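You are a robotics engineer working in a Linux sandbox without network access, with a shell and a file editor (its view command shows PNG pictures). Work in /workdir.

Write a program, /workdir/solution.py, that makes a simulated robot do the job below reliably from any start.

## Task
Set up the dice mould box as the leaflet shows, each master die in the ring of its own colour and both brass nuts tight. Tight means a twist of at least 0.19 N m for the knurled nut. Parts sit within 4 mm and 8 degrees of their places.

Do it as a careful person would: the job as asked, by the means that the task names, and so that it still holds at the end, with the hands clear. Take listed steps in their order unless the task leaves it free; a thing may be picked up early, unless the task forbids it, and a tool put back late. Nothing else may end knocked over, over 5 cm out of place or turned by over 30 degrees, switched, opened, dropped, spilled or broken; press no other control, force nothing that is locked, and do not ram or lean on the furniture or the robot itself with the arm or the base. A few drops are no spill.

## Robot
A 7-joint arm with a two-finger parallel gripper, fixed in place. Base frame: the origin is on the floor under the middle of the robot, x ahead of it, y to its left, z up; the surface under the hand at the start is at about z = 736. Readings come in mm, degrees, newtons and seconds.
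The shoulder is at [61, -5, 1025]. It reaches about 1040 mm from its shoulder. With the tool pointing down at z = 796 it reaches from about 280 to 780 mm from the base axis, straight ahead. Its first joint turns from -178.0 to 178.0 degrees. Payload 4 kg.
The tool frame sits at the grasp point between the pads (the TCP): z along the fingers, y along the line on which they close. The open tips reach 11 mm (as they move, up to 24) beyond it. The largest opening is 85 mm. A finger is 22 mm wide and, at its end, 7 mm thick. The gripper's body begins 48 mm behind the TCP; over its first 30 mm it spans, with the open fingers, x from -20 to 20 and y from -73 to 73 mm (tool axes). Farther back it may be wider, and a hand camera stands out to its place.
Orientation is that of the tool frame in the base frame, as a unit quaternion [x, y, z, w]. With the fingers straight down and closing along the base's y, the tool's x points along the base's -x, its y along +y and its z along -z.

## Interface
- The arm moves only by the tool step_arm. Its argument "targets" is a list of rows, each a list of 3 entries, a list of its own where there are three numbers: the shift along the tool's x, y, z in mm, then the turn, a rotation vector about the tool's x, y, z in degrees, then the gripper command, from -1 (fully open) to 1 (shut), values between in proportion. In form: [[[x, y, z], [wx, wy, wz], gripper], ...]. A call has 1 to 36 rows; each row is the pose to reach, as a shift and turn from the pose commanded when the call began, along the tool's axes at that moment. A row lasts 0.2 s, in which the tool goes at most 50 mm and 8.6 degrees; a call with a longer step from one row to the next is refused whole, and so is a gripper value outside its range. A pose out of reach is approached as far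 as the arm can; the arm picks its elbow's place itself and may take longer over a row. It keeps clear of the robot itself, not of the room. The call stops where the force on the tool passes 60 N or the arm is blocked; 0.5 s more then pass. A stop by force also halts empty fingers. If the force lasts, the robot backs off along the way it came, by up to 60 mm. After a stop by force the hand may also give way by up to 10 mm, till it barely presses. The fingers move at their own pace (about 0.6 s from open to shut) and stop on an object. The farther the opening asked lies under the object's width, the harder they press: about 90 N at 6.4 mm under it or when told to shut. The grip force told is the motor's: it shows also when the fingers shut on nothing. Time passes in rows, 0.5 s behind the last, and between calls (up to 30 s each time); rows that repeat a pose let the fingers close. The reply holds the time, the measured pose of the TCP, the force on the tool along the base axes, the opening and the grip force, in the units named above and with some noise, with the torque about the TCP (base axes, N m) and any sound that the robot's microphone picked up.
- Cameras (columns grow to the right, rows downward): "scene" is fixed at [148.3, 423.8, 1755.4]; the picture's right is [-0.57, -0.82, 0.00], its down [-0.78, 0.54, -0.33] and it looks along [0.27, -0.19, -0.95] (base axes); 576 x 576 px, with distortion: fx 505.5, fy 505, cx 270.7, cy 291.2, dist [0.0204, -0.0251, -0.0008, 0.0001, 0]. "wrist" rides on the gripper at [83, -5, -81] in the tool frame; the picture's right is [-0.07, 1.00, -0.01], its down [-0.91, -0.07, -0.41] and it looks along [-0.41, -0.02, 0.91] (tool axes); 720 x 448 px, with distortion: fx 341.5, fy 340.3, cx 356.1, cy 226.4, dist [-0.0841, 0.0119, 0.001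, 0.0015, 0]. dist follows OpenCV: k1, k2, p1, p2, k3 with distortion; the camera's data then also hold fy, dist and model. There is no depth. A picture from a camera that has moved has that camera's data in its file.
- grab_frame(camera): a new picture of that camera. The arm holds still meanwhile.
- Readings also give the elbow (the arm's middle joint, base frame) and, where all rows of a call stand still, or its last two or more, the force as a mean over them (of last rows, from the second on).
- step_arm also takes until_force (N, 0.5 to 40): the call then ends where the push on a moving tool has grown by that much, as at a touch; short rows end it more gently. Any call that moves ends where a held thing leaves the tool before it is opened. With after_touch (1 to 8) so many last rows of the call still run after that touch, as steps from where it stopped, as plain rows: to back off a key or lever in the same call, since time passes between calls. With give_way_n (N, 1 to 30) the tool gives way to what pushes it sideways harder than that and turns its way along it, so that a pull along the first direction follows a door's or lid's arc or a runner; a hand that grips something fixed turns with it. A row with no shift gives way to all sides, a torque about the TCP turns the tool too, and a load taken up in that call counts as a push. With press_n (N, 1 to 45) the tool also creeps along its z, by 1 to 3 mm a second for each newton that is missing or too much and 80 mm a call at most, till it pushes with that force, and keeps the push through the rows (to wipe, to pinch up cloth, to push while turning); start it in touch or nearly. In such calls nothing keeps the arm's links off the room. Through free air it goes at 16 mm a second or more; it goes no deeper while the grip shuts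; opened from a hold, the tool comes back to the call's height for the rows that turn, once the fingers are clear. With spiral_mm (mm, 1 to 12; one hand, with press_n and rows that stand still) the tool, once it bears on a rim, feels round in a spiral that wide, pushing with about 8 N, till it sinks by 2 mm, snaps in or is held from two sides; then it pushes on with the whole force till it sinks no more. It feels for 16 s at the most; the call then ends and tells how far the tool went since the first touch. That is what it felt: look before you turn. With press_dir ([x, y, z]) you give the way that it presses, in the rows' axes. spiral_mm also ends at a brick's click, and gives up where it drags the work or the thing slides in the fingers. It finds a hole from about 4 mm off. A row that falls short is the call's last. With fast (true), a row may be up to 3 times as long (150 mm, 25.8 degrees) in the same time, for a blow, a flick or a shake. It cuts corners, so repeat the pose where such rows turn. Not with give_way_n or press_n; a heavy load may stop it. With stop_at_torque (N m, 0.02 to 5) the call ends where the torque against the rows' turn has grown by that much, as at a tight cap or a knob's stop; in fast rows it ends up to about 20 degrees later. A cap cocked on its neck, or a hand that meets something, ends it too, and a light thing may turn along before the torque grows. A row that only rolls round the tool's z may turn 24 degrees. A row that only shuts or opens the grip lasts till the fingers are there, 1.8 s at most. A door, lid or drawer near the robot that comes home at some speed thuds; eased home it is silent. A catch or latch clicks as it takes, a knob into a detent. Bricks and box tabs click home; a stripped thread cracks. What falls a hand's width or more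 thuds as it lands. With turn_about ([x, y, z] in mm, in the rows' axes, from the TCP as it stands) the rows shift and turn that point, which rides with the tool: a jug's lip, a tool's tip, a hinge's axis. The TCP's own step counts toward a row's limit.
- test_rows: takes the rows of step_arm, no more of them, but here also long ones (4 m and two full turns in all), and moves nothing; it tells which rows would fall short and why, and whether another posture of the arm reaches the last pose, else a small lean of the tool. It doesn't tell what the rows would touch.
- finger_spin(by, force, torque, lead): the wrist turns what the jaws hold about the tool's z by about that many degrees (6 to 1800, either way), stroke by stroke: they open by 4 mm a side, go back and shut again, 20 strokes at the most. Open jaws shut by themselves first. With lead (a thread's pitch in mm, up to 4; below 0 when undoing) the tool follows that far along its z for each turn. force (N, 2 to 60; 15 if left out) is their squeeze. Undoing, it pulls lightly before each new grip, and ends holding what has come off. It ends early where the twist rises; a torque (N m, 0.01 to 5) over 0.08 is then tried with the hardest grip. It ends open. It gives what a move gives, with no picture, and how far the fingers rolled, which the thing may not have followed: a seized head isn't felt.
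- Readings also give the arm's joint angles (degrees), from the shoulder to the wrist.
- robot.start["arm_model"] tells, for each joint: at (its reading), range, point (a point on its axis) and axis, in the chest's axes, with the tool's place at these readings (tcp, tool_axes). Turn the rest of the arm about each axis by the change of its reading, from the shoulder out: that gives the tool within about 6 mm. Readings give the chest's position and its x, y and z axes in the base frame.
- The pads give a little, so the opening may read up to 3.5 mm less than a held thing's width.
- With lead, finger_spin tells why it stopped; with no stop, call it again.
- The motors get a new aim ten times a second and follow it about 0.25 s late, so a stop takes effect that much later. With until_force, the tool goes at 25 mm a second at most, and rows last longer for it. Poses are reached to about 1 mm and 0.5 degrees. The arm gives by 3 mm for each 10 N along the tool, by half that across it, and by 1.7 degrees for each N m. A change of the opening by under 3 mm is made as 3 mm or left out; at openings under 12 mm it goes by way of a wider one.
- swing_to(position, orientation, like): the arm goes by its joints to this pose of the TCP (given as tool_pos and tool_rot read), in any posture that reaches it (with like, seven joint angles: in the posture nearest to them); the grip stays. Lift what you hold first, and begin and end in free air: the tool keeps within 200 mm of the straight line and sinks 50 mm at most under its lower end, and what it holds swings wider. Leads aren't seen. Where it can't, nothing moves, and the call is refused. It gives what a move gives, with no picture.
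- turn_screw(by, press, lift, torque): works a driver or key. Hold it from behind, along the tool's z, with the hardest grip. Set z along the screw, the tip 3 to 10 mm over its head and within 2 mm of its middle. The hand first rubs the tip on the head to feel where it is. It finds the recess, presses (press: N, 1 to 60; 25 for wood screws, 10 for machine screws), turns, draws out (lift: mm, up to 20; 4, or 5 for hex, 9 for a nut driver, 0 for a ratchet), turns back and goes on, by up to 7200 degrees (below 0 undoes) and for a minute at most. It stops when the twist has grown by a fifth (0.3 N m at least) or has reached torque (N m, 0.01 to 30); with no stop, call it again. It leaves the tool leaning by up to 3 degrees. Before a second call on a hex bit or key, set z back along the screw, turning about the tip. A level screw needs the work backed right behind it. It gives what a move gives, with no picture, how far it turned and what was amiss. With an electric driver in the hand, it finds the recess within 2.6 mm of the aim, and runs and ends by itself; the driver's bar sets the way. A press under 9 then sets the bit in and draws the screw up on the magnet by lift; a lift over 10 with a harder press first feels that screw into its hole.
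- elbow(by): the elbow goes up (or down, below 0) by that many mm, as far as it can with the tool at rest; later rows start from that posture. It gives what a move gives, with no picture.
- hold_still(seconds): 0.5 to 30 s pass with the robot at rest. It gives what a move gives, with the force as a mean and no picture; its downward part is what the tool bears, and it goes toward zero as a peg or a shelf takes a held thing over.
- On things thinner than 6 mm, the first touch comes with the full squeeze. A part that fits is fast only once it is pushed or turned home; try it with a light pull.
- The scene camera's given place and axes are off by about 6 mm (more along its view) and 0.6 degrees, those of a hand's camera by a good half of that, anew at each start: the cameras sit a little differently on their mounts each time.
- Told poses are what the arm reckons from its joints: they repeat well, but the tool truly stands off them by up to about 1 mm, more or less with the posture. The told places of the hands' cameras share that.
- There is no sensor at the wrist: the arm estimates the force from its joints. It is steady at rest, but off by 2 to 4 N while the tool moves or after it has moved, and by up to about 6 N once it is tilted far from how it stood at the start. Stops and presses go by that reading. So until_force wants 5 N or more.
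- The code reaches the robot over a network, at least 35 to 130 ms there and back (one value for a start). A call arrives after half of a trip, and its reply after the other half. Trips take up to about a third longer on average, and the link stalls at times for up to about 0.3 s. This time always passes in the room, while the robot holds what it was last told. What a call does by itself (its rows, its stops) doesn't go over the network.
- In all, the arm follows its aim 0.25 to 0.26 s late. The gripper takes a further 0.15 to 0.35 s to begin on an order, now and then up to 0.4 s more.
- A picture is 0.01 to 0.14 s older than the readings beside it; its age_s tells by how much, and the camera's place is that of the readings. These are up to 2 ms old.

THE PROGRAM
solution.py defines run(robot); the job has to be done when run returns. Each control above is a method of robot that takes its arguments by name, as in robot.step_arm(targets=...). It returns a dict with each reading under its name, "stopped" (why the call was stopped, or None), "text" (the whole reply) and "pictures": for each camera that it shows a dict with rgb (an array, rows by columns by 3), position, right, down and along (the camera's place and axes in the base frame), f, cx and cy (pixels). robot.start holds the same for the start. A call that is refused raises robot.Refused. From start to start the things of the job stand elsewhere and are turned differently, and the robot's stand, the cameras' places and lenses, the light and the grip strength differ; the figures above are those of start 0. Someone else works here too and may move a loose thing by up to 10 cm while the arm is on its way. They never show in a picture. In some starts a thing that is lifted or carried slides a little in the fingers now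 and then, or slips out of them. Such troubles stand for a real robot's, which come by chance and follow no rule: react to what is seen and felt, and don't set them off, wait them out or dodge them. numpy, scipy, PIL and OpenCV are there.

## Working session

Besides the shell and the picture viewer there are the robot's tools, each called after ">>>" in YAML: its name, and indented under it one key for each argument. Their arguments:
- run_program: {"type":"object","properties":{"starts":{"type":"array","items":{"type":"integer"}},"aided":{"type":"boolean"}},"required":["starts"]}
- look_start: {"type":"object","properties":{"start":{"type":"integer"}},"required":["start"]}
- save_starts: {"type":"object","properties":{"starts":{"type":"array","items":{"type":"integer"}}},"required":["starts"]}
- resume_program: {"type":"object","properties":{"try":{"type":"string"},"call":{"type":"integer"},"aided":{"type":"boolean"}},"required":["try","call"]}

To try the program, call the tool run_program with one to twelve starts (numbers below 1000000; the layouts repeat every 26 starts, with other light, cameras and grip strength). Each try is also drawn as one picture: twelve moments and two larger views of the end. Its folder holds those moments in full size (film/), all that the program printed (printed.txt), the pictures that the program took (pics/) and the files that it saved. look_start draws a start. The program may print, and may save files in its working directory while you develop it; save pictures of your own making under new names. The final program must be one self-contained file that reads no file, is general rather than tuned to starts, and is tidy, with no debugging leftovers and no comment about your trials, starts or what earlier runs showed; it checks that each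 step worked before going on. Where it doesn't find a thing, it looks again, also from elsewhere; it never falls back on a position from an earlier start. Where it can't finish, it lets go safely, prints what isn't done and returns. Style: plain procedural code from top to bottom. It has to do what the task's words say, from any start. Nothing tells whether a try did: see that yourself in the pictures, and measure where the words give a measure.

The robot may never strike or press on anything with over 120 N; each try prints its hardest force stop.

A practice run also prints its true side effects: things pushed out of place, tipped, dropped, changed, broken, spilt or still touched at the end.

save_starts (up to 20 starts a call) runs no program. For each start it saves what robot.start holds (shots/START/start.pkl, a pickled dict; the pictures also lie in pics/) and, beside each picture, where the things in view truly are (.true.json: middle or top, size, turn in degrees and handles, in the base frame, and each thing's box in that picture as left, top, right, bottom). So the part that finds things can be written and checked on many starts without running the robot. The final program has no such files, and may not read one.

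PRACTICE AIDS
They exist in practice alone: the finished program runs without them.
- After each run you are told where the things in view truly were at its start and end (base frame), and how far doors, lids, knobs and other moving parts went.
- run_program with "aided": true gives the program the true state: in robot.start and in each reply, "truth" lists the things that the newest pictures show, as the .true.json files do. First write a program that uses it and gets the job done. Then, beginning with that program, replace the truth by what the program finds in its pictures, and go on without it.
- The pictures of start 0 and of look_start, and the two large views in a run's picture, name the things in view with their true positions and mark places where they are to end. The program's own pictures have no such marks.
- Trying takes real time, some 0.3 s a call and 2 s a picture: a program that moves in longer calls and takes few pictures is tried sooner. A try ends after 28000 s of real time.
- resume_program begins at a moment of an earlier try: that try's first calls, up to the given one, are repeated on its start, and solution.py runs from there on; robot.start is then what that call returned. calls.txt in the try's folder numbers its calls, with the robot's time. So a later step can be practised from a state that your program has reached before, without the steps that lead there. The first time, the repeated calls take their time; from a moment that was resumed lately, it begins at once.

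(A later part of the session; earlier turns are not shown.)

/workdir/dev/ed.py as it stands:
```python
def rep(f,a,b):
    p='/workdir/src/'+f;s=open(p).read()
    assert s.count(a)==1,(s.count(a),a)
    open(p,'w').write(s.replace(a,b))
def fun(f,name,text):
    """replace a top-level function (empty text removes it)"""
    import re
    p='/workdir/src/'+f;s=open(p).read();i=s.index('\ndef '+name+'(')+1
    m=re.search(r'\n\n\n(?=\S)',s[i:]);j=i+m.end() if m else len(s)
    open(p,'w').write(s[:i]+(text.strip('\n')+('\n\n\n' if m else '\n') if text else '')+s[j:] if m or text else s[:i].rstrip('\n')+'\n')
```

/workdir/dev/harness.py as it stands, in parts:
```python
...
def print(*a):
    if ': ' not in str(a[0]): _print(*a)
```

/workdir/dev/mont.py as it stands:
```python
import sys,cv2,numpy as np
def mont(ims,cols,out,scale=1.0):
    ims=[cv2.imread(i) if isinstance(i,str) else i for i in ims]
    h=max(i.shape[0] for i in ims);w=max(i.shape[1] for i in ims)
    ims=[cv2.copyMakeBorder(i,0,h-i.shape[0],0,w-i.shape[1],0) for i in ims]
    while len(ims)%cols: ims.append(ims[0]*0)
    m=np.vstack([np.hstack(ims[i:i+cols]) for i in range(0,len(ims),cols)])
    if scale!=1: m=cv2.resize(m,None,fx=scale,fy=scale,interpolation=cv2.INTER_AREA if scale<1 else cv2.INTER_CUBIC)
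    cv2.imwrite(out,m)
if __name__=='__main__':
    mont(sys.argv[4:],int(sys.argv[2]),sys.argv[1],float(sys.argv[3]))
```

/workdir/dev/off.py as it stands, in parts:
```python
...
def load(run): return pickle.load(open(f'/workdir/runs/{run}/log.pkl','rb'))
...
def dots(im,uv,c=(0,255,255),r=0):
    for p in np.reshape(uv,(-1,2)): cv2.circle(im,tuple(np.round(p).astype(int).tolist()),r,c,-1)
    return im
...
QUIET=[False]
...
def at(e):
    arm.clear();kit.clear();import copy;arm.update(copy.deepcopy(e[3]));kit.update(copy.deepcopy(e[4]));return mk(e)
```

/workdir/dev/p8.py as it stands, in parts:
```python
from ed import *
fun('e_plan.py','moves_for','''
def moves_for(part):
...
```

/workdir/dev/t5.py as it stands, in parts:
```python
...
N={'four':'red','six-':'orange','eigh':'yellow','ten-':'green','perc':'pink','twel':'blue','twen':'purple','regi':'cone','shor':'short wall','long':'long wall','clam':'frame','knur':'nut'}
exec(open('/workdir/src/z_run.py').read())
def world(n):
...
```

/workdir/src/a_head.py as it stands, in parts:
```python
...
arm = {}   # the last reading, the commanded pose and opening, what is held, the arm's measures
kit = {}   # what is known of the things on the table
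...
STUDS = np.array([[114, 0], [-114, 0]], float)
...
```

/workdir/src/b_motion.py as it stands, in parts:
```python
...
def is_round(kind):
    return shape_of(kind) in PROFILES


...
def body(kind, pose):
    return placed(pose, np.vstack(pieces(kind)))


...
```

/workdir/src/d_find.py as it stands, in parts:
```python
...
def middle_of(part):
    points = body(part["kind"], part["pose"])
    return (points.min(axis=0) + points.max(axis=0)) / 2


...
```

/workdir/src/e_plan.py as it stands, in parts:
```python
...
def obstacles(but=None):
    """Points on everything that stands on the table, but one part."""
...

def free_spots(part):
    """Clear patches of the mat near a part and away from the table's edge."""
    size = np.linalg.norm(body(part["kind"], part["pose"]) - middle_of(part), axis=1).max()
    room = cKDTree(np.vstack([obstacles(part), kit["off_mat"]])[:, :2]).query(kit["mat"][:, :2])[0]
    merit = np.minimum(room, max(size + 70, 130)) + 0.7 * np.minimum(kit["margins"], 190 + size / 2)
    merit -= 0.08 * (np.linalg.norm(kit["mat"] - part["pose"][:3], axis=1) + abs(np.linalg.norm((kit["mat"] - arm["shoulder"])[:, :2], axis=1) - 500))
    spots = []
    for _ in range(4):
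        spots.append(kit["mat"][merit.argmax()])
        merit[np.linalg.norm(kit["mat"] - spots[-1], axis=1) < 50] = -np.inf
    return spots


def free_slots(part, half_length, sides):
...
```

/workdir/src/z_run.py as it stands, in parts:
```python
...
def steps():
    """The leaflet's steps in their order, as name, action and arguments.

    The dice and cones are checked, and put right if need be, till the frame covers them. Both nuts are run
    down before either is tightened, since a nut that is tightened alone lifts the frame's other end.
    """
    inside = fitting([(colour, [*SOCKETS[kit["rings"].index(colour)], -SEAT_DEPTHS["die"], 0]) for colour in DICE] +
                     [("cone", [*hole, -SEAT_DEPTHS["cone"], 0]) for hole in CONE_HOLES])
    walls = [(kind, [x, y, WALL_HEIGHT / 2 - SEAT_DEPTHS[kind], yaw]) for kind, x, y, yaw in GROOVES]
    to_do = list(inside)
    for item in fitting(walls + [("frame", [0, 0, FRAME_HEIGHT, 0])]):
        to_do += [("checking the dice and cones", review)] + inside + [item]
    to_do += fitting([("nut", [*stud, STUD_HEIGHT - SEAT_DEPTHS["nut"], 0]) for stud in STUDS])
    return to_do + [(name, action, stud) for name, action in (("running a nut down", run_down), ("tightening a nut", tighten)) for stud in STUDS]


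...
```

```bash
cd /workdir; grep -n "##  undo" runs/045_start204/trace.txt; n=$(grep -n "##  undo" runs/045_start204/trace.txt | head -1 | cut -d: -f1); sed -n "$((n-8)),$((n+16))p" runs/045_start204/trace.txt | cut -c1-170; cat dev/pics.py | head -30; cat src/c_camera.py
```

```text
902:##  undo 1195.1
988:##  undo 1283.4
# twist 246 0.34 4
707 step_ tighten/twist_after {'press_n': 18.866666666666667} t 1190.3 p 224.5 -553.1 845.9 h -175.5 -0.1 -0.5 F 0.4 0.1 20.6 T 0.67 0.21 0.45 w 23.7 84.6
708 PIC 127 tighten
# twist 247 0.49 5
# NOTE tight True 247 5.021321107110168 idle -0.04 0.05 press 19 23.7 23.2 23.7
709 step_ tighten/bear_down {'press_n': 1} t 1192.7 p 224.2 -549.7 845.8 h -176.1 0.2 0.0 F -0.4 -0.8 -1.5 T 0.24 -0.07 0.25 w 23.2 84.8
710 step_ tighten/open_round_nut/set_jaws/roll  t 1193.9 p 224.5 -549.6 845.6 h -176.1 0.2 0.0 F -0.4 0.0 -0.7 T 0.07 -0.05 -0.03 w 34.0 0.6
711 step_ tighten/lift  t 1195.1 p 224.6 -550.1 900.9 h -176.1 0.2 -0.1 F -0.3 0.0 -0.6 T 0.11 -0.12 -0.06 w 34.0 0.0
##  undo 1195.1
712 step_ undo/reach_nut/look_at  t 1195.9 p 224.5 -549.9 923.5 h -176.1 0.2 -0.1 F -0.2 -0.5 -1.5 T 0.19 -0.07 0.0 w 34.0 0.0
713 swing undo/reach_nut/look_at  t 1201.0 p 155.3 -306.5 1007.6 h -68.4 25.3 0.2 F -0.5 -0.3 -1.0 T -0.02 -0.23 0.03 w 34.0 0.1
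714 PIC 128 undo/reach_nut/look_at
# plate [ 1.74  4.14  0.13 -0.99] 0.98
715 step_ undo/reach_nut/feel/set_jaws/roll  t 1202.4 p 155.2 -306.6 1007.5 h -68.4 25.4 0.1 F -0.5 -0.3 -1.0 T -0.02 -0.23 0.04 w 0.0 63.2
716 swing undo/reach_nut/feel  t 1210.2 p 157.4 -367.0 926.0 h 76.0 -0.2 0.1 F -0.8 0.0 -0.2 T 0.09 -0.09 -0.08 w 0.0 63.8
717 step_ undo/reach_nut/feel {'until_force': 20} t 1213.0 p 157.5 -367.1 870.6 h 76.0 -0.1 -0.1 F 0.2 0.5 -0.4 T 0.01 -0.03 -0.08 w 0.0 63.2
718 step_ undo/reach_nut/feel/lower {'until_force': 7} t 1214.6 p 157.1 -366.3 849.4 h 76.0 -0.1 -0.1 F 0.5 -0.1 -0.4 T 0.1 -0.01 0.0 w 0.0 63.9
719 step_ undo/reach_nut/feel/lower {'until_force': 12} t 1217.5 p 157.2 -366.8 840.4 h 76.0 -0.1 -0.1 F -0.1 1.2 1.2 T -0.03 -0.08 -0.07 w 0.0 74.6 stopped in row 12: th
720 step_ undo/reach_nut/feel/lift  t 1218.5 p 157.4 -366.7 860.1 h 76.0 -0.2 0.1 F -0.5 -0.8 -0.4 T 0.15 -0.06 0.0 w 0.0 63.4
721 step_ undo/reach_nut/feel/set_jaws/roll  t 1219.3 p 157.4 -366.8 860.2 h 76.0 -0.2 0.1 F -0.4 -0.9 -0.4 T 0.16 -0.05 0.0 w 0.0 62.9
722 step_ undo/reach_nut/feel  t 1220.3 p 157.2 -366.7 895.2 h 76.0 -0.2 0.1 F -0.4 -1.4 -0.4 T 0.27 0.02 -0.03 w 0.0 63.8
723 swing undo/reach_nut/feel  t 1221.5 p 196.6 -339.1 894.5 h 76.0 -0.2 0.0 F -0.7 0.7 0.1 T -0.08 -0.09 -0.14 w 0.0 63.7
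724 step_ undo/reach_nut/feel  t 1222.2 p 196.7 -339.2 893.5 h 76.0 -0.2 0.1 F 0.1 -0.3 -0.2 T 0.09 -0.04 -0.07 w 0.0 63.2
725 step_ undo/reach_nut/feel/lower {'until_force': 7} t 1223.8 p 196.8 -339.8 872.2 h 76.0 -0.1 -0.1 F -1.0 -0.2 -0.1 T 0.0 -0.15 0.07 w 0.0 63.3
726 step_ undo/reach_nut/feel/lower {'until_force': 12} t 1227.7 p 197.1 -339.7 858.3 h 76.0 -0.1 -0.1 F -0.8 -0.1 0.6 T 0.04 -0.08 -0.08 w 0.0 75.2 stopped in row 15: th
# pics.py run cols scale i j k ...  [crop]
from off import *
L=load(sys.argv[1]);a=sys.argv[4:];c='crop' in a
ims=[]
for i in [int(x) for x in a if x!='crop']:
    im=np.ascontiguousarray(L[i][1]['pictures']['wrist']['rgb'][...,::-1]).astype(np.uint8)
    if c: im=im[120:448,180:540].copy()
    cv2.putText(im,str(i),(4,18),0,.6,(255,255,255),2);ims.append(im)
mont(ims,int(sys.argv[2]),'/workdir/m1.png',float(sys.argv[3]))


# ---------------------------------------------------------------- the hand camera

def snapshot(robot):
    picture = robot.grab_frame(camera="wrist")["pictures"]["wrist"]
    view = dict(picture, rgb=(picture["rgb"] * arm["balance"]).astype(np.float32),
                open=np.ones(picture["rgb"].shape[:2], np.float32))
    position, axes = tool_pose()
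    return masked(view, [box_corners(low - arm["mount_doubt"], high + arm["mount_doubt"]) @ axes.T + position
                         for low, high in hand_boxes(arm["reading"]["gripper_width"])[:6]])


def masked(view, clouds):
    """The view without what these convex bodies hide."""
    hidden = np.zeros(view["open"].shape, np.uint8)
    for cloud in clouds:
        cv2.fillConvexPoly(hidden, cv2.convexHull(project(view, cloud).round().astype(np.int32)), 1)
    return dict(view, open=view["open"] * (1 - hidden))


def camera_pose(view):
    axes = np.array([view["right"], view["down"], view["along"]]).T
    return view["position"] + axes @ arm["mount_error"][:3], axes @ turn(arm["mount_error"][3:])


def project(view, points):
    origin, axes = camera_pose(view)
    local = (points - origin) @ axes
    x, y = (np.clip(local[..., i] / np.maximum(local[..., 2], 1), -2, 2) for i in (0, 1))
    k1, k2, p1, p2, k3 = view["dist"]
    r2 = np.minimum(x * x + y * y, 2.5)
    gain = 1 + r2 * (k1 + r2 * (k2 + r2 * k3))
    return np.stack([view["f"] * (x * gain + 2 * p1 * x * y + p2 * (r2 + 2 * x * x)) + view["cx"],
                     view["fy"] * (y * gain + p1 * (r2 + 2 * y * y) + 2 * p2 * x * y) + view["cy"]], -1)


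def unproject(view, pixels, height):
    """The points at this height that the pixels show."""
    lens = np.array([[view["f"], 0, view["cx"]], [0, view["fy"], view["cy"]], [0, 0, 1]])
    flat = cv2.undistortPoints(np.array(pixels, float).reshape(-1, 1, 2), lens, np.array(view["dist"], float))[:, 0]
    origin, axes = camera_pose(view)
    rays = np.c_[flat, np.ones(len(flat))] @ axes.T
    return origin + rays * (height - origin[2]) / np.minimum(rays[:, 2:], -0.05)


def sample(image, pixels):
    pixels = pixels.astype(np.float32)
    return cv2.remap(image, pixels[..., 0], pixels[..., 1], cv2.INTER_LINEAR)


def viewpoint(target, distance, heading, pitch):
    """The tool pose from which the camera looks at target, pitch degrees off the vertical."""
    sight = arm["camera_axes"][:, 2]
    axes = hand(heading, pitch + np.degrees(np.arctan2(-sight[0], sight[2])))
    return target - axes @ (arm["camera"] + sight * distance), axes


# ---------------------------------------------------------------- colours

def ramp(value, low, high):
    return np.clip((value - low) / (high - low), 0, 1).astype(np.float32)


def hsv(view):
    if "hsv" not in view:
        view["hsv"] = cv2.split(cv2.cvtColor(cv2.GaussianBlur(view["rgb"], (0, 0), 0.8), cv2.COLOR_RGB2HSV))
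    return view["hsv"]


def hue_within(view, low, high, blur=3):
    return ramp(-abs(wrap(hsv(view)[0] - (low + high) / 2)), (low - high) / 2 - blur, (low - high) / 2 + blur)


def greyness(view):
    return view["rgb"].min(axis=2)


def coolness(view):
    return view["rgb"][..., 1:].mean(axis=2) - view["rgb"][..., 0]


def warmth(view):
    return np.maximum(-coolness(view), -10)


def plate_colour(view):
    _, saturation, value = hsv(view)
    return ramp(-saturation, -0.16, -0.08) * ramp(value / kit["mat_value"], 0.8, 1.1)


def mat_colour(view):
    _, saturation, value = hsv(view)
    return hue_within(view, kit["mat_hue"] - 40, kit["mat_hue"] + 30) * ramp(saturation, 0.04, 0.08) * \
        ramp(value / kit["mat_value"], 0.15, 0.25)


def tinge(rgb):
    return (rgb[..., 1] - rgb[..., 0]) / (rgb[..., 1] + rgb[..., 0] + 8)


def cone_colour(view):
    """What is dark and grey, with any gleam on it that lacks the tinge of the mat around."""
    _, saturation, value = hsv(view)
    around = cv2.medianBlur(np.clip(view["rgb"], 0, 255).astype(np.uint8), 61) + np.float32(1)
    light = value / around.max(axis=2)
    grey = ramp(-saturation * light, -0.17, -0.1)
    dark = ramp(-light, -0.7, -0.5) * grey
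    gleam = ramp(-tinge(cv2.GaussianBlur(view["rgb"], (0, 0), 0.8)) / np.maximum(tinge(around), 0.01), -0.6, -0.35) * \
        ramp(tinge(around), 0.04, 0.08) * ramp(-light, -1.45, -1.25) * grey
    return np.maximum(dark, gleam * cv2.dilate(dark, np.ones((13, 13), np.uint8)))


def bright_colour(view, kind):
    _, saturation, value = hsv(view)
    if kind == "green":
        _, green, blue = cv2.split(cv2.GaussianBlur(view["rgb"], (0, 0), 0.8))
        return hue_within(view, 72, 150) * ramp((green - blue) / (green + 5) - kit["mat_tint"], 0.12, 0.26)
    low, high, pale = HUES[kind]
    if kind in LOOKALIKES:
        pale = pale - 0.22 * ramp(value / kit["mat_value"], 1.3, 1.6) * hue_within(view, 43, 60)
    return hue_within(view, low, high) * ramp(saturation, pale - 0.08, pale + 0.08)


def part_colour(view, kind):
    if kind not in view:
        view[kind] = cone_colour(view) if kind == "cone" else bright_colour(view, kind)
    return view[kind]


def ring_colour(view):
    return ramp(hsv(view)[1], 0.12, 0.4)


def frame_colour(view):
    return hue_within(view, 8, 40) * ramp(hsv(view)[1], 0.55, 0.68)


def wall_colour(view):
    red, _, blue = cv2.split(cv2.GaussianBlur(view["rgb"], (0, 0), 0.8))
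    mat_red, _, mat_blue = kit["mat_rgb"]
    return hue_within(view, 140, 200) * ramp((blue - red) / (blue + red + 10) - (mat_blue - mat_red) / (mat_blue + mat_red + 10), 0.03, 0.13)


def flat_colour(view, kind):
    return frame_colour(view) if kind == "frame" else wall_colour(view)


def rack_colour(view):
    _, saturation, value = hsv(view)
    return hue_within(view, 5, 65) * ramp(saturation, 0.1, 0.18) * ramp(-saturation, -0.68, -0.58) * \
        ramp(value / kit["mat_value"], 0.9, 1.2)


# ---------------------------------------------------------------- fitting shapes to pictures

def top_view(views, colour, centre, half, cell, slope=LEVEL):
    """How much of a colour lies in a plane round centre: 1 for all, -1 for none, 0 where unseen."""
    steps = np.arange(-half, half + cell / 2, cell)
    grid = np.stack(np.meshgrid(steps, steps), -1) @ slope.T[:2] + centre
    total, seen = 0, 0
    for view in views:
        pixels = project(view, grid)
        total = total + sample((2 * colour(view) - 1) * view["open"], pixels)
        seen = seen + sample(view["open"], pixels)
    return grid, total / np.maximum(seen, 1)


def search(views, colour, pattern, size, centre, radius, cell, yaws, scales, slope=LEVEL):
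    """The pose within radius of centre at which a flat pattern agrees best, and that agreement."""
    rim = int(size / cell)
    grid, picture = top_view(views, colour, centre, radius + rim * cell, cell, slope)
    x, y = np.meshgrid(np.arange(-rim, rim + 1) * cell, np.arange(-rim, rim + 1) * cell)
    best = (None, -1.0)
    for yaw in yaws:
        cos, sin, _ = along(yaw)
        for scale in scales:
            template = pattern((x * cos + y * sin) / scale, (y * cos - x * sin) / scale).astype(np.float32)
            _, score, _, (column, row) = cv2.minMaxLoc(cv2.matchTemplate(picture, template / abs(template).sum(), cv2.TM_CCORR))
            if score > best[1]:
                best = np.r_[pose_from(grid[row + rim, column + rim], slope @ turn(UP * yaw))[:6], scale], score
    return best


def within(x, y, half):
    return 1.0 * ((abs(x) < half[0]) & (abs(y) < half[1]))


def plate_pattern(x, y):
    groove = within(x, y, GROOVE + 3) - within(x, y, GROOVE - 3)
    return 2 * within(x, y, PLATE) - within(x, y, PLATE + 14) - 2 * groove - within(x, y, (70, 35))


def ring_pattern(x, y):
    off = abs(np.min([np.hypot(x - a, y - b) for a, b in SOCKETS], axis=0) - 13.4)
    return 1.0 * (off < 1.6) - 1.0 * ((off > 2.2) & (off < 3.8))


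def frame_pattern(x, y):
    return 2 * (within(x, y, FRAME) - within(x, y, WINDOW)) - within(x, y, FRAME + 12) + within(x, y, WINDOW - 12)


def rack_pattern(x, y):
    return 2 * within(x, y, RACK) - within(x, y, RACK + 16) - 0.7 * within(x, y, RACK - 16)


def wall_top_pattern(x, y):
    return sum(3 * within(x, y - slot, WALLS[kind]) - within(x, y - slot, WALLS[kind] + [9, 5, 0]) for kind, slot in SLOTS)


def face_pattern(half):
    rim = min(3 + half.min(), 12)
    return lambda x, y: within(x, y, half) * np.prod(1 + rim / half) - within(x, y, half + rim)


def hollow(edges):
    return edges * [1, 1, 1, -1, -1, -1]


def slab_outline(view, pose, edges, thickness):
    """A slab's outline runs along its underside wherever the camera sees its side."""
    eye = (camera_pose(view)[0] - pose[:3]) @ axes_of(pose) / pose[6]
    facing = ((eye - edges[:, :3]) * edges[:, 3:]).sum(axis=1) > 0
    return edges - np.outer(facing, [0, 0, thickness, 0, 0, 0])


def plate_edges(view, pose):
    return np.vstack([rectangle_edges(PLATE), hollow(rectangle_edges(GROOVE + 2.75)), rectangle_edges(GROOVE - 2.75)] +
                     [hollow(circle_edges(socket, 14.9)) for socket in SOCKETS])


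def frame_edges(view, pose):
    edges = np.vstack([rectangle_edges(FRAME, 3), hollow(rectangle_edges(WINDOW, 3))] +
                      [hollow(circle_edges(stud, 3.6, count=12)) for stud in STUDS])
    return slab_outline(view, pose, edges[abs(edges[:, 0]) > 38], FRAME_THICKNESS)


def wall_edges(kind, pose):
    """The outline of the face that a wall turns upward, as rows of point, normal and tangent."""
    rise = axes_of(pose)[2] * [1, 3, 1]
    face = np.roll(LEVEL, 2 - abs(rise).argmax(), axis=0) * np.sign(rise[abs(rise).argmax()])
    half = abs(face @ WALLS[kind])
    points, normals = np.hsplit(rectangle_edges(half[:2]), 2)
    return np.hstack([(points + UP * half[2]) @ face, normals @ face, np.cross(normals, UP) @ face])


def wall_top_edges(view, pose):
    return np.vstack([rectangle_edges(WALLS[kind][:2]) + [0, slot, 0, 0, 0, 0] for kind, slot in SLOTS])


def pad_edges():
    """The outline of the wide open pads in tool axes, as rows of point, normal and tangent."""
    return np.array([[-11, y, z, -1, 0, 0, 0, 0, 1] for y in (-42.9, 42.9) for z in np.linspace(-17, 7, 20)] +
                    [[x, y, 10.7, 0, 0, 1, 1, 0, 0] for y in (-42.9, 42.9) for x in np.linspace(-7, 7, 20)])


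def hull_edges(view, pose, cloud, count=60):
    """The outline of a convex body, as rows of point, normal and tangent."""
    pixels = project(view, placed(pose, cloud)).astype(np.float32)
    ring = cv2.convexHull(pixels, returnPoints=False)[:, 0]
    ring = np.r_[ring, ring[0]]
    way = np.r_[0, np.cumsum(np.linalg.norm(np.diff(pixels[ring], axis=0), axis=1) + 1e-6)]
    stops = np.interp((np.arange(count) + 0.5) / count * way[-1], way, np.arange(len(ring)))
    sides = np.diff(cloud[ring], axis=0)[stops.astype(int)]
    points = cloud[ring][stops.astype(int)] + sides * (stops % 1)[:, None]
    return np.c_[points, points - cloud.mean(axis=0), sides]


def round_edges(view, pose, kind):
    """The outline of a cone, a nut's head or top face, or what a die leaves in view of its foot."""
    if kind == "nut" and upright(pose):
        radius, height = PROFILES["nut"][0][1]
        return np.vstack([circle_edges((0, 0), radius, height, 48), hollow(circle_edges((0, 0), 3.1, height))])
    edges = hull_edges(view, pose, pieces(kind)[0])
    if kind not in DICE:
        return edges
    sights = edges[:, :3] - (camera_pose(view)[0] - pose[:3]) @ axes_of(pose) / pose[6]
    off_head = np.linalg.norm(np.cross(sights, edges[:, :3] - [0, 0, 30]), axis=1) / np.linalg.norm(sights, axis=1)
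    return edges[off_head >= min(12.5, np.quantile(off_head, 0.7))]


def find_edges(view, image, pose, edges, reach):
    """Where the image falls most steeply within reach pixels of each edge point."""
    pose = view.get("anchor", pose)
    tangents = np.cross(edges[:, 3:], UP) if edges.shape[1] == 6 else edges[:, 6:]
    pixels = project(view, placed(pose, edges[:, :3]))
    normals = (project(view, placed(pose, edges[:, :3] + 0.1 * tangents)) - pixels)[:, ::-1] * [1, -1]
    outward = project(view, placed(pose, edges[:, :3] + 0.1 * edges[:, 3:6])) - pixels
    normals *= (np.sign((normals * outward).sum(axis=1)) / (np.linalg.norm(normals, axis=1) + 1e-9))[:, None]
    steps = np.arange(-reach - 2, reach + 2.01, 0.25)
    probes = pixels[:, None] + normals[:, None] * steps[:, None]
    aside = normals[:, None, ::-1] * [1, -1]
    profile = sum(sample(image, probes + aside * shift) for shift in (-1, 0, 1)) / 3
    fall = -4 * gaussian_filter1d(profile, 3, axis=1, order=1)
    index = np.arange(len(edges))
    peak = 8 + fall[:, 8:-8].argmax(axis=1)
    before, top, after = (fall[index, peak + shift] for shift in (-1, 0, 1))
    good = (top > before) & (top >= after) & (top > 2.0) & (sample(view["open"], probes)[index, peak] > 0.99)
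    good &= ((probes[:, [0, -1]] > 1) & (probes[:, [0, -1]] < np.array(image.shape[::-1]) - 2)).all(axis=(1, 2))
    offset = steps[peak] + 0.125 * (after - before) / np.maximum(2 * top - before - after, 1e-6)
    visible = sample(view["open"], pixels[None])[0] > 0.99
    return edges[good, :6], (pixels + normals * offset[:, None])[good], normals[good], edges[visible, :6]


def fit(views, shade, edges_of, guess, spread, reaches=(5, 3, 2), calibrate=False):
    """Refine a pose (and, to calibrate, the camera's mount) on the edges of shade(view).

    spread tells how far each value of the guess may be off; 0 fixes it.
    Returns the pose and the share of the visible outline that was found, lengthwise and crosswise.
    """
    images = [shade(view) for view in views]
    start = np.r_[guess, arm["mount_error"]]
    spread = np.r_[spread, np.array([5, 5, 5, 0.6, 0.6, 0.6]) * calibrate]
    free = np.eye(len(start))[spread > 0] * spread
    change = np.zeros(len(free))
    for reach in reaches:
        pose = (start + change @ free)[:7]
        found = [find_edges(view, image, pose, edges_of(view, pose), reach) for view, image in zip(views, images)]

        def misses(trial):
            values = start + trial @ free
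            arm["mount_error"] = values[7:]
            return np.concatenate([((project(view, placed(view.get("anchor", values), edges[:, :3])) - pixels) * normals).sum(axis=1)
                                   for view, (edges, pixels, normals, _) in zip(views, found)])

        for _ in range(6):
            miss = misses(change)
            slopes = np.array([misses(change + 0.01 * step) - miss for step in np.eye(len(free))]) / 0.01
            weighted = slopes / (1 + (miss / (0.25 * reach)) ** 2)
            change = change - np.linalg.solve(weighted @ slopes.T + np.eye(len(free)), weighted @ miss + change)
        fitting = abs(misses(change)) < 1
    hits, visible = (np.bincount(abs(edges[:, 3]) > abs(edges[:, 4]), minlength=2) for edges in
                     (np.vstack([item[0] for item in found])[fitting], np.vstack([item[3] for item in found])))
    return (start + change @ free)[:7], min(hits.sum() / max(visible.sum(), 10), *((hits + 4) / (visible + 4)))
```

```bash
cd /workdir; sed -n "918,930p" runs/045_start204/trace.txt | cut -c1-190; sed -n "930,990p" runs/045_start204/trace.txt | grep twist | grep "^#" | cut -c9- | tr '\n' '|'; cd dev; python3 pics.py 045_start204 3 0.5 128 129 130
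```

```text
726 step_ undo/reach_nut/feel/lower {'until_force': 12} t 1227.7 p 197.1 -339.7 858.3 h 76.0 -0.1 -0.1 F -0.8 -0.1 0.6 T 0.04 -0.08 -0.08 w 0.0 75.2 stopped in row 15: the force on the tool 
727 step_ undo/reach_nut/feel/lift  t 1228.7 p 197.0 -339.0 878.4 h 76.0 -0.2 0.1 F 0.3 -0.2 -0.2 T -0.06 0.02 -0.13 w 0.0 63.3
# NOTE gap 0.47 frame -0.15
728 step_ undo/reach_nut/set_jaws/roll  t 1230.0 p 197.0 -339.1 878.3 h 76.0 -0.2 0.1 F 0.3 -0.2 -0.2 T -0.05 0.03 -0.13 w 36.0 0.6
729 step_ undo/reach_nut/lower {'until_force': 9} t 1232.3 p 197.2 -339.4 848.0 h 76.0 -0.2 0.1 F 0.5 -0.3 0.3 T 0.01 0.02 -0.13 w 36.0 0.0
730 step_ undo/roll  t 1236.3 p 197.6 -339.8 848.0 h -174.0 0.3 0.0 F 0.1 -0.4 -1.4 T 0.15 -0.06 -0.1 w 36.0 0.2
731 step_ undo/grip_nut/set_jaws/roll  t 1237.7 p 197.4 -339.6 847.7 h -174.0 0.2 0.1 F 0.3 -0.9 1.1 T 0.75 0.03 -0.23 w 25.2 84.3
732 step_ undo/open_round_nut/set_jaws/roll  t 1239.3 p 197.3 -339.6 847.7 h -174.0 0.2 0.1 F -0.1 -0.5 -1.2 T 0.14 -0.05 -0.14 w 33.6 0.1
733 step_ undo/roll  t 1240.1 p 197.2 -339.6 847.9 h 177.0 0.3 -0.0 F -0.9 -0.2 -0.6 T 0.12 -0.16 -0.11 w 33.6 0.1
734 step_ undo/grip_nut/set_jaws/roll  t 1241.5 p 197.2 -339.4 847.9 h 176.9 0.3 -0.0 F -0.2 -1.5 0.7 T 0.75 0.02 -0.26 w 24.8 85.1
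735 step_ undo/open_round_nut/set_jaws/roll  t 1242.7 p 197.2 -339.4 847.8 h 176.9 0.3 -0.0 F -0.6 -0.1 0.4 T 0.12 -0.08 -0.15 w 33.2 0.0
736 step_ undo/roll  t 1243.5 p 197.2 -339.5 848.1 h 168.1 0.2 -0.0 F -0.9 0.7 -0.1 T -0.14 -0.18 0.04 w 33.2 0.0
737 step_ undo/grip_nut/set_jaws/roll  t 1244.7 p 197.2 -339.4 848.1 h 168.0 0.2 -0.0 F -1.2 1.6 -0.4 T -0.67 -0.26 -0.08 w 23.7 84.9
3 -0.09|6 -0.28|9 -0.15|12 -0.56|15 -0.56|18 -0.60|21 -0.11|24 -0.51|32 -0.41|40 -0.35|48 -0.29|56 -0.56|64 -0.11|72 -0.23|80 -0.44|88 -0.24|96 -0.41|104 -0.53|112 -0.20|120 -0.52|128 -0.59|136 -0.38|144 -0.32|152 -0.16|160 -0.35|168 -0.46|
```

View /workdir/m1.png

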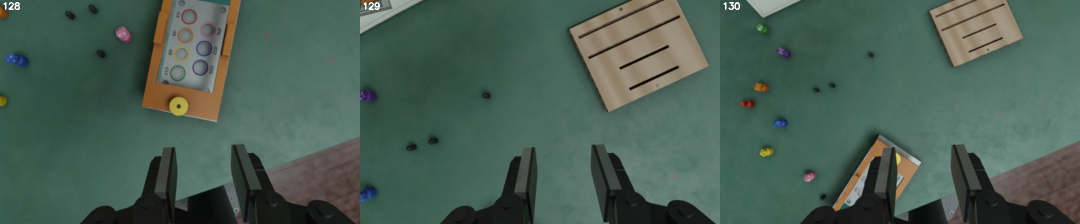

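```bash
cd /workdir; cat dev/off.py dev/ed.py dev/chk.py; grep -nE "^# (plan|SETBACK|examine)|^##|PIC.*(examine|take)" runs/043_start407/trace.txt | cut -c1-170 | head -40
```

```text
# offline helpers: loads the sources, replays logged pictures
import glob,pickle,sys,json,time
sys.path.insert(0,'/workdir/dev')
from mont import mont
for f in sorted(glob.glob('/workdir/src/[a-y]_*.py')): exec(compile(open(f).read(),f,'exec'))
np.set_printoptions(precision=2,suppress=True,linewidth=170)
class Fake:
    def __init__(s,r): s.r=r
    def grab_frame(s,camera): return s.r
def load(run): return pickle.load(open(f'/workdir/runs/{run}/log.pkl','rb'))
def mk(entry):
    arm['reading']=entry[2];return snapshot(Fake(entry[1]))
def begin(n): kit.clear();learn_arm(pickle.load(open(f'/workdir/shots/{n}/start.pkl','rb')))
def truth(n): return json.load(open(f'/workdir/shots/{n}/pics/000_scene.true.json'))['things']
def bgr(v): return np.clip(v['rgb'][...,::-1],0,255).astype(np.uint8).copy()
def grey(a): return cv2.cvtColor(np.clip(a*255,0,255).astype(np.uint8),cv2.COLOR_GRAY2BGR)
def dots(im,uv,c=(0,255,255),r=0):
    for p in np.reshape(uv,(-1,2)): cv2.circle(im,tuple(np.round(p).astype(int).tolist()),r,c,-1)
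    return im
def crop(v,P,pad=14,size=300,img=None):
    uv=project(v,P);a=np.clip(uv.min(0)-pad,0,[700,430]).astype(int);b=np.clip(uv.max(0)+pad,a+10,[720,448]).astype(int)
    z=size/max(b-a)
    im=cv2.resize((bgr(v) if img is None else img)[a[1]:b[1],a[0]:b[0]],None,fx=z,fy=z,interpolation=cv2.INTER_CUBIC)
    return dots(im,(uv-a+.5)*z-.5,(255,255,255),1 if z>2 else 0)
QUIET=[False]
def say(*a):
    if not QUIET[0]: print(*a)
def ht(R): return np.degrees([np.arctan2(R[0,1],-R[1,1]),np.arctan2(R[2,0],-R[2,2]),R[2,1]])
def at(e):
    arm.clear();kit.clear();import copy;arm.update(copy.deepcopy(e[3]));kit.update(copy.deepcopy(e[4]));return mk(e)
def rep(f,a,b):
    p='/workdir/src/'+f;s=open(p).read()
    assert s.count(a)==1,(s.count(a),a)
    open(p,'w').write(s.replace(a,b))
def fun(f,name,text):
    """replace a top-level function (empty text removes it)"""
    import re
    p='/workdir/src/'+f;s=open(p).read();i=s.index('\ndef '+name+'(')+1
    m=re.search(r'\n\n\n(?=\S)',s[i:]);j=i+m.end() if m else len(s)
    open(p,'w').write(s[:i]+(text.strip('\n')+('\n\n\n' if m else '\n') if text else '')+s[j:] if m or text else s[:i].rstrip('\n')+'\n')
# undefined and unused global names in solution.py
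import dis,builtins,ast,sys
src=open('/workdir/solution.py').read();code=compile(src,'s','exec')
defined={i.argval for i in dis.get_instructions(code) if i.opname=='STORE_NAME'};used=set()
def walk(c):
    for i in dis.get_instructions(c):
        if i.opname in('LOAD_GLOBAL','LOAD_NAME'):
            used.add(i.argval)
            if i.argval not in defined and not hasattr(builtins,i.argval): print('UNDEFINED',i.argval,'in',c.co_name)
    for k in c.co_consts:
        if hasattr(k,'co_code'): walk(k)
walk(code)
if len(sys.argv)>1: print('unused',defined-used)
T=ast.parse(src);F={n.name:n for n in T.body if isinstance(n,ast.FunctionDef)}
for n in ast.walk(T):
    if isinstance(n,ast.Call) and isinstance(n.func,ast.Name) and n.func.id in F and not any(isinstance(a,ast.Starred) for a in n.args):
        f=F[n.func.id].args;k=len(n.args)+len([x for x in n.keywords if x.arg in [a.arg for a in f.args]])
        if not f.vararg and not len(f.args)-len(f.defaults)<=k<=len(f.args): print('ARGS',n.func.id,'line',n.lineno)
1:##  finding the kit 0.0
51:##  fitting a nut 85.4
55:50 PIC 15 choose/pick_out/examine
57:52 PIC 16 choose/pick_out/examine
59:54 PIC 17 choose/pick_out/examine
60:# examine nut [400.73  46.68 739.9    0.     0.     0.     0.94] 1.20873459063385
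61:# plan nut 2.1 35.8 0.0 [554.8 -87.5 815.8] -54.3 [7.78 0.   0.  ]
65:58 PIC 18 take
428:##  fitting a nut 507.0
433:312 PIC 25 choose/pick_out/examine
437:316 PIC 26 choose/pick_out/examine
441:320 PIC 27 choose/pick_out/examine
442:# examine nut [850.37 355.23 740.08   0.     0.     0.     0.94] 1.2760912170855485
443:# plan nut inf 
444:# plan nut 5.3 35.8 30.0 [ 391.7 -387.2  740.1] -79.4 [24.19 30.    0.  ]
449:325 PIC 28 rearrange/take
456:# SETBACK fitting a nut it slipped out of the fingers
465:339 PIC 30 choose/pick_out/examine
469:343 PIC 31 choose/pick_out/examine
473:347 PIC 32 choose/pick_out/examine
474:# examine nut [891.47 360.36 758.18   0.   180.     0.     0.94] 1.1485554406324774
475:# plan nut 9.9 35.8 -30.0 [ 391.7 -387.2  740.1] -49.4 [ 8.42 60.    0.  ]
476:# plan nut 8.0 35.8 -39.2 [ 391.7 -387.2  740.1] -49.4 [23.42 40.    0.  ]
481:352 PIC 33 rearrange/take
488:# SETBACK fitting a nut it slipped out of the fingers
497:367 PIC 35 choose/pick_out/examine
500:370 PIC 36 choose/pick_out/examine
502:372 PIC 37 choose/pick_out/examine
503:# examine yellow [419.45 220.98 740.04   0.     0.     0.     0.94] 1.0528439454471363
518:# SETBACK fitting a nut it was not found
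535:# SETBACK fitting a nut it was not found
552:# SETBACK fitting a nut it was not found
572:438 PIC 66 choose/pick_out/examine
575:441 PIC 67 choose/pick_out/examine
577:443 PIC 68 choose/pick_out/examine
578:# examine yellow None 0.55
579:# SETBACK fitting a nut it was not found
599:463 PIC 76 choose/pick_out/examine
602:466 PIC 77 choose/pick_out/examine
604:468 PIC 78 choose/pick_out/examine
```

```bash
cd /workdir/dev; cat > u1.py <<'E'
from off import *
QUIET[0]=True
def spots2(part,cap,wd,wm):
    size = np.linalg.norm(body(part["kind"], part["pose"]) - middle_of(part), axis=1).max()
    room = cKDTree(np.vstack([obstacles(part), kit["off_mat"]])[:, :2]).query(kit["mat"][:, :2])[0]
    merit = np.minimum(room, max(size + 70, cap)) + wm * np.minimum(kit["margins"], 190 + size / 2)
    merit -= wd*np.linalg.norm(kit["mat"] - part["pose"][:3], axis=1) + .08*abs(np.linalg.norm((kit["mat"] - arm["shoulder"])[:, :2], axis=1) - 500)
    spots = []
    for _ in range(4):
        i=merit.argmax();spots.append(np.r_[kit["mat"][i][:2],room[i],kit['margins'][i]])
        merit[np.linalg.norm(kit["mat"] - kit['mat'][i], axis=1) < 50] = -np.inf
    return np.array(spots)
ims=[]
for r,i in (('043_start407',27),('041_start400',16),('041_start403',16),('041_start405',16),('041_start408',16),('041_start411',16)):
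    at(load(r)[i]);part=max((p for p in kit['loose'] if is_round(p['kind'])),key=lambda p:np.hypot(*p['pose'][:2]))
    im=np.full((560,480,3),255,np.uint8);px=lambda P:np.c_[(P[:,0]+100)*.4,(700-P[:,1])*.4]
    dots(im,px(kit['off_mat']),(200,200,200),2);dots(im,px(kit['mat']),(180,255,180),2);dots(im,px(obstacles()),(0,0,0))
    dots(im,px(part['pose'][None]),(255,0,255),6)
    for a,c,s in (((130,.08,.7),(0,0,255),7),((110,.14,.7),(255,0,0),4)):
        S=spots2(part,*a);dots(im,px(S),c,s);print(r,a,S[:,2:].astype(int).tolist())
    ims.append(im)
mont(ims,3,'/workdir/m1.png',.75)
E
python3 u1.py
```

```text
043_start407 (130, 0.08, 0.7) [[130, 203], [131, 244], [137, 259], [139, 206]]
043_start407 (110, 0.14, 0.7) [[70, 416], [83, 244], [61, 420], [112, 212]]
041_start400 (130, 0.08, 0.7) [[94, 389], [86, 340], [123, 190], [130, 180]]
041_start400 (110, 0.14, 0.7) [[93, 389], [86, 340], [63, 260], [53, 224]]
041_start403 (130, 0.08, 0.7) [[131, 205], [134, 210], [129, 223], [105, 254]]
041_start403 (110, 0.14, 0.7) [[111, 244], [115, 229], [123, 194], [117, 233]]
041_start405 (130, 0.08, 0.7) [[125, 198], [103, 250], [101, 332], [109, 190]]
041_start405 (110, 0.14, 0.7) [[108, 240], [118, 198], [89, 282], [101, 332]]
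041_start408 (130, 0.08, 0.7) [[134, 240], [90, 366], [134, 240], [115, 188]]
041_start408 (110, 0.14, 0.7) [[90, 366], [101, 198], [77, 371], [71, 306]]
041_start411 (130, 0.08, 0.7) [[135, 207], [127, 184], [133, 204], [133, 179]]
041_start411 (110, 0.14, 0.7) [[118, 227], [108, 204], [117, 199], [112, 197]]
```

View /workdir/m1.png

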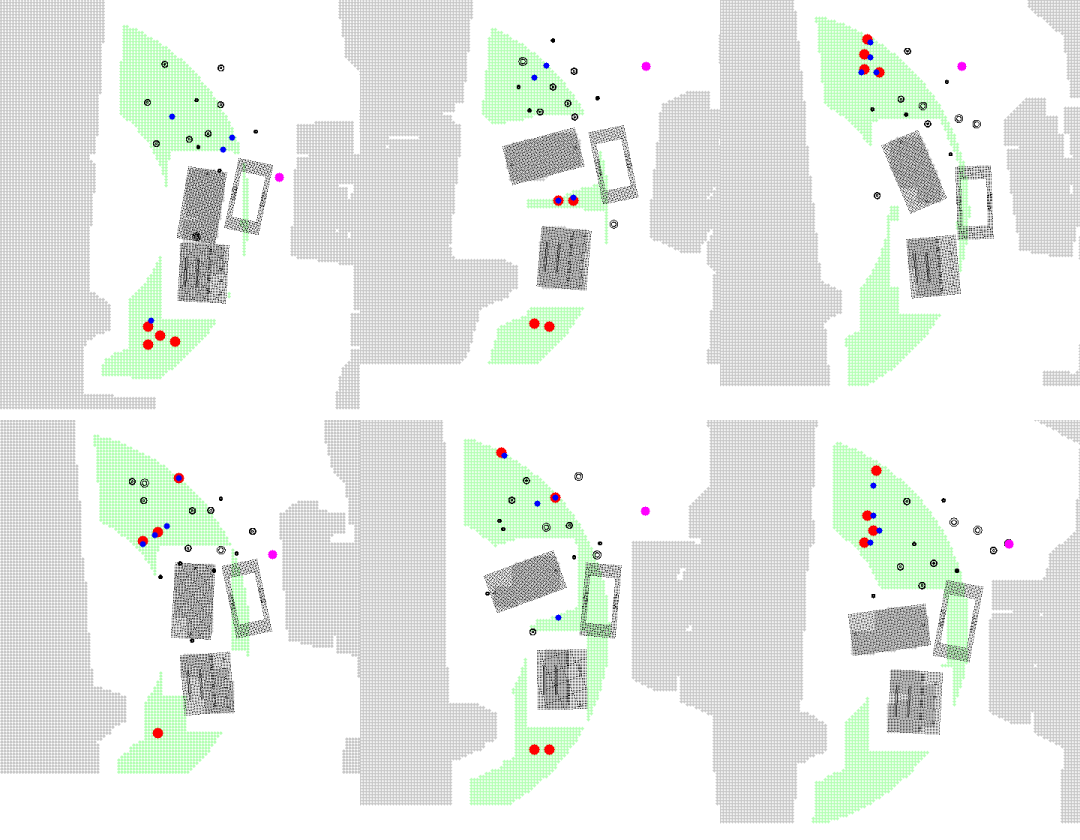

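```bash
cd /workdir; sed -n "453,456p;485,492p" runs/043_start407/trace.txt | cut -c1-250; grep -h -B1 "SETBACK.*slipped" runs/0[2-5]*/trace.txt | grep -v "SETBACK\|^--" | awk '{print $2,$3}' | sort | uniq -c | sort -rn
```

```text
328 step_ rearrange/take/set_jaws/roll  t 552.3 p 845.7 353.9 768.4 h 24.3 30.0 0.2 F -1.3 -1.1 2.4 T 0.13 0.04 0.01 w 23.9 43.6
329 step_ rearrange/take/lift  t 553.5 p 845.7 353.2 788.5 h 24.2 30.0 0.2 F -0.3 0.3 -0.8 T -0.12 -0.06 0.02 w 23.9 43.3
330 step_ rearrange/set_down  t 555.3 p 846.2 353.1 928.2 h 24.3 30.1 0.2 F 0.5 0.5 1.4 T -0.24 0.14 -0.01 w 17.9 0.1 stopped in row 5: the held thing left the tool; the commanded pose is now the measured one
# SETBACK fitting a nut it slipped out of the fingers
356 step_ rearrange/take/lift  t 616.4 p 875.5 358.7 783.8 h 8.6 60.0 0.1 F 0.0 0.9 0.6 T -0.18 0.26 -0.11 w 25.2 52.5
357 step_ rearrange/set_down  t 618.3 p 876.7 357.9 940.6 h 8.5 60.0 0.2 F 0.1 -0.7 0.3 T 0.01 0.09 0.17 w 25.2 53.0
358 swing rearrange/set_down  t 623.7 p 408.7 -391.5 941.5 h -48.1 16.4 -0.2 F 0.2 1.6 0.4 T -0.18 0.15 -0.03 w 17.9 0.0 heard: thud stopped: the held thing left the tool; the commanded pose is now the measured one
# SETBACK fitting a nut it slipped out of the fingers
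359 step_ let_go/set_jaws/roll  t 625.0 p 408.9 -391.3 941.5 h -48.0 16.4 -0.1 F 0.1 1.5 0.3 T -0.17 0.14 -0.05 w 22.1 0.4 heard: thud, thud
360 step_ let_go/lift  t 626.2 p 408.8 -391.4 962.2 h -48.1 16.4 -0.2 F -0.1 0.9 -0.7 T -0.23 0.22 -0.05 w 22.1 0.2
361 step_ choose/set_jaws/roll  t 627.8 p 408.9 -391.4 961.8 h -48.1 16.4 -0.2 F -0.1 0.8 -0.6 T -0.21 0.21 -0.04 w 84.8 0.0
362 swing choose/look_at  t 629.1 p 382.0 -374.3 1030.1 h -47.9 23.1 -0.0 F 0.1 -0.6 -1.4 T -0.05 0.17 -0.11 w 84.8 0.0
     30 swing line_up
     29 step_ line_up
     22 step_ rearrange/set_down
     17 swing rearrange/set_down
      3 step_ rearrange/take/lift
      2 swing topple/set_down
      2 swing t
      2 step_ take/lift
      2 step_ cycle/rearrange/set_down
      1 step_ {'until_force':
      1 step_ t
      1 step_ line_up/lower
      1 step_ cycle/set_down
```

```bash
cd /workdir/dev; cat > _e.py <<'E'
from ed import *
fun('e_plan.py','free_spots','''
def free_spots(part):
    """Clear patches of the mat away from the table's edge: first those near a part, then the roomier ones."""
    size = np.linalg.norm(body(part["kind"], part["pose"]) - middle_of(part), axis=1).max()
    room = cKDTree(np.vstack([obstacles(part), kit["off_mat"]])[:, :2]).query(kit["mat"][:, :2])[0]
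    merit = np.minimum(room, max(size + 70, 130)) + 2 * np.minimum(room, size + 40) + 0.7 * np.minimum(kit["margins"], 190 + size / 2)
    merit -= 0.08 * abs(np.linalg.norm((kit["mat"] - arm["shoulder"])[:, :2], axis=1) - 500)
    spots = []
    for weight in (0.2, 0.14, 0.08, 0.08):
        spots.append(kit["mat"][np.argmax(merit - weight * np.linalg.norm(kit["mat"] - part["pose"][:3], axis=1))])
        merit[np.linalg.norm(kit["mat"] - spots[-1], axis=1) < 50] = -np.inf
    return spots
''')
rep('z_run.py','''    return to_do + [(name, action, stud) for name, action in (("running a nut down", run_down), ("tightening a nut", tighten)) for stud in STUDS]''',
'''    for name, action in (("running a nut down", run_down), ("tightening a nut", tighten), ("trying a nut again", tighten)):
        to_do += [(name, action, stud) for stud in STUDS]
    return to_do''')
rep('z_run.py','''down before either is tightened, since a nut that is tightened alone lifts the frame's other end.''',
'''down before either is tightened, and tried again at the end, since each one levers the frame against the other.''')
E
python3 _e.py; cat t9.py; tail -5 t9a.out; cat harness.py | head -70
```

```text
exec(open('/workdir/dev/t5.py').read().split("if __name__")[0])
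rng=np.random.default_rng(int(sys.argv[1]));t0=time.time();from collections import Counter;C=Counter();lo,hi=map(int,sys.argv[3:5])
for it in range(int(sys.argv[2])):
    n=int(rng.integers(26));world(n);s=kit['scale'];k=int(rng.integers(lo,hi));S=places()
    for i,(kind,place) in enumerate(S[:k+1]):
        P=[p for p in kit['loose'] if p['kind']==kind]
        if P: forget(P[-1])
        if i<k: kit['fitted'].append(dict(kind=kind,place=place))
    while True:
        c=(kit.get('rack',kit['plate']) if kind in WALLS else kit['plate'])[:3]+np.r_[rng.normal(size=2)*[70,160][it%2],0]
        pose=np.r_[0,0,0,0,rng.choice([51,90,180]) if kind=='nut' else 90,rng.uniform(0,360),s]
        if kind in WALLS: pose[3:5]=rng.choice([0,90,90]),0
        pts=body(kind,pose);pose[:3]=np.r_[(c-(pts.min(0)+pts.max(0))/2)[:2],floor_at(c)-pts[:,2].min()]
        O=obstacles();O=O[O[:,2]>floor_at(c)+1];pts=body(kind,pose);pts=np.vstack([pts,(pts+pts.mean(0))/2,pts.mean(0)])
        r=np.linalg.norm((c-arm['shoulder'])[:2]);d=cKDTree(O[:,:2]).query(pts[:,:2])[0].min()
        if d>3.5 and 300<r<830:break
    part=dict(kind=kind,pose=pose);kit['loose'].append(part);out=chain(part,place,8)
    bad=out[-1] in('FAIL','LOOP');C[(shape_of(kind),out[-1] if bad else len(out))]+=1
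    if bad or it<int(sys.argv[5]): print(n,k,pose[[0,1,3,5]].round(),'r%d'%r,'floor',round(floor_at(c)-kit['table']),'gap %.0f'%d,*out)
print(sorted(C.items(),key=str),time.time()-t0)
21 orange [424.83  94.98 748.96   0.    90.   353.07] r395 floor 0 gap 11 17:5>5 7:-25>65 6:0>0
19 cone [574.32 239.85 757.22   0.    90.    41.71] r576 floor 17 gap 5 28:-20>59 5:0>0
11 red [507.89 227.9  741.66   0.    90.   330.23] r513 floor 0 gap 4 11:5>5 8:-15>64 2:0>0
11 purple [558.11 -73.71 741.66   0.    90.   183.42] r484 floor 0 gap 10 2:0>0 5:-15>64 1:0>0
[(('cone', 2), 21), (('cone', 3), 21), (('die', 2), 50), (('die', 3), 28)] 111.77912092208862
SEED=1;WHEN=(0.5,6);CHANCE={'long wall':.5,'short wall':.5,'frame':.8,'nut':.5,'die':.5,'cone':.5}
ATTEMPTS=10
_persist=persist
FAILED=[]
def persist(robot,name,action,*a):
    if action is fit_part and a[1] in FAILED: return True
    if len(FAILED)>1 or FAILED and action in (run_down, tighten): return False
    ok=_persist(robot,name,action,*a)
    if not ok and action is fit_part: FAILED.append(a[1]);say('# NOTE GAVE UP',name);_print('GAVE UP',name);return True
    return ok
_print=print
def print(*a):
    if ': ' not in str(a[0]): _print(*a)
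```

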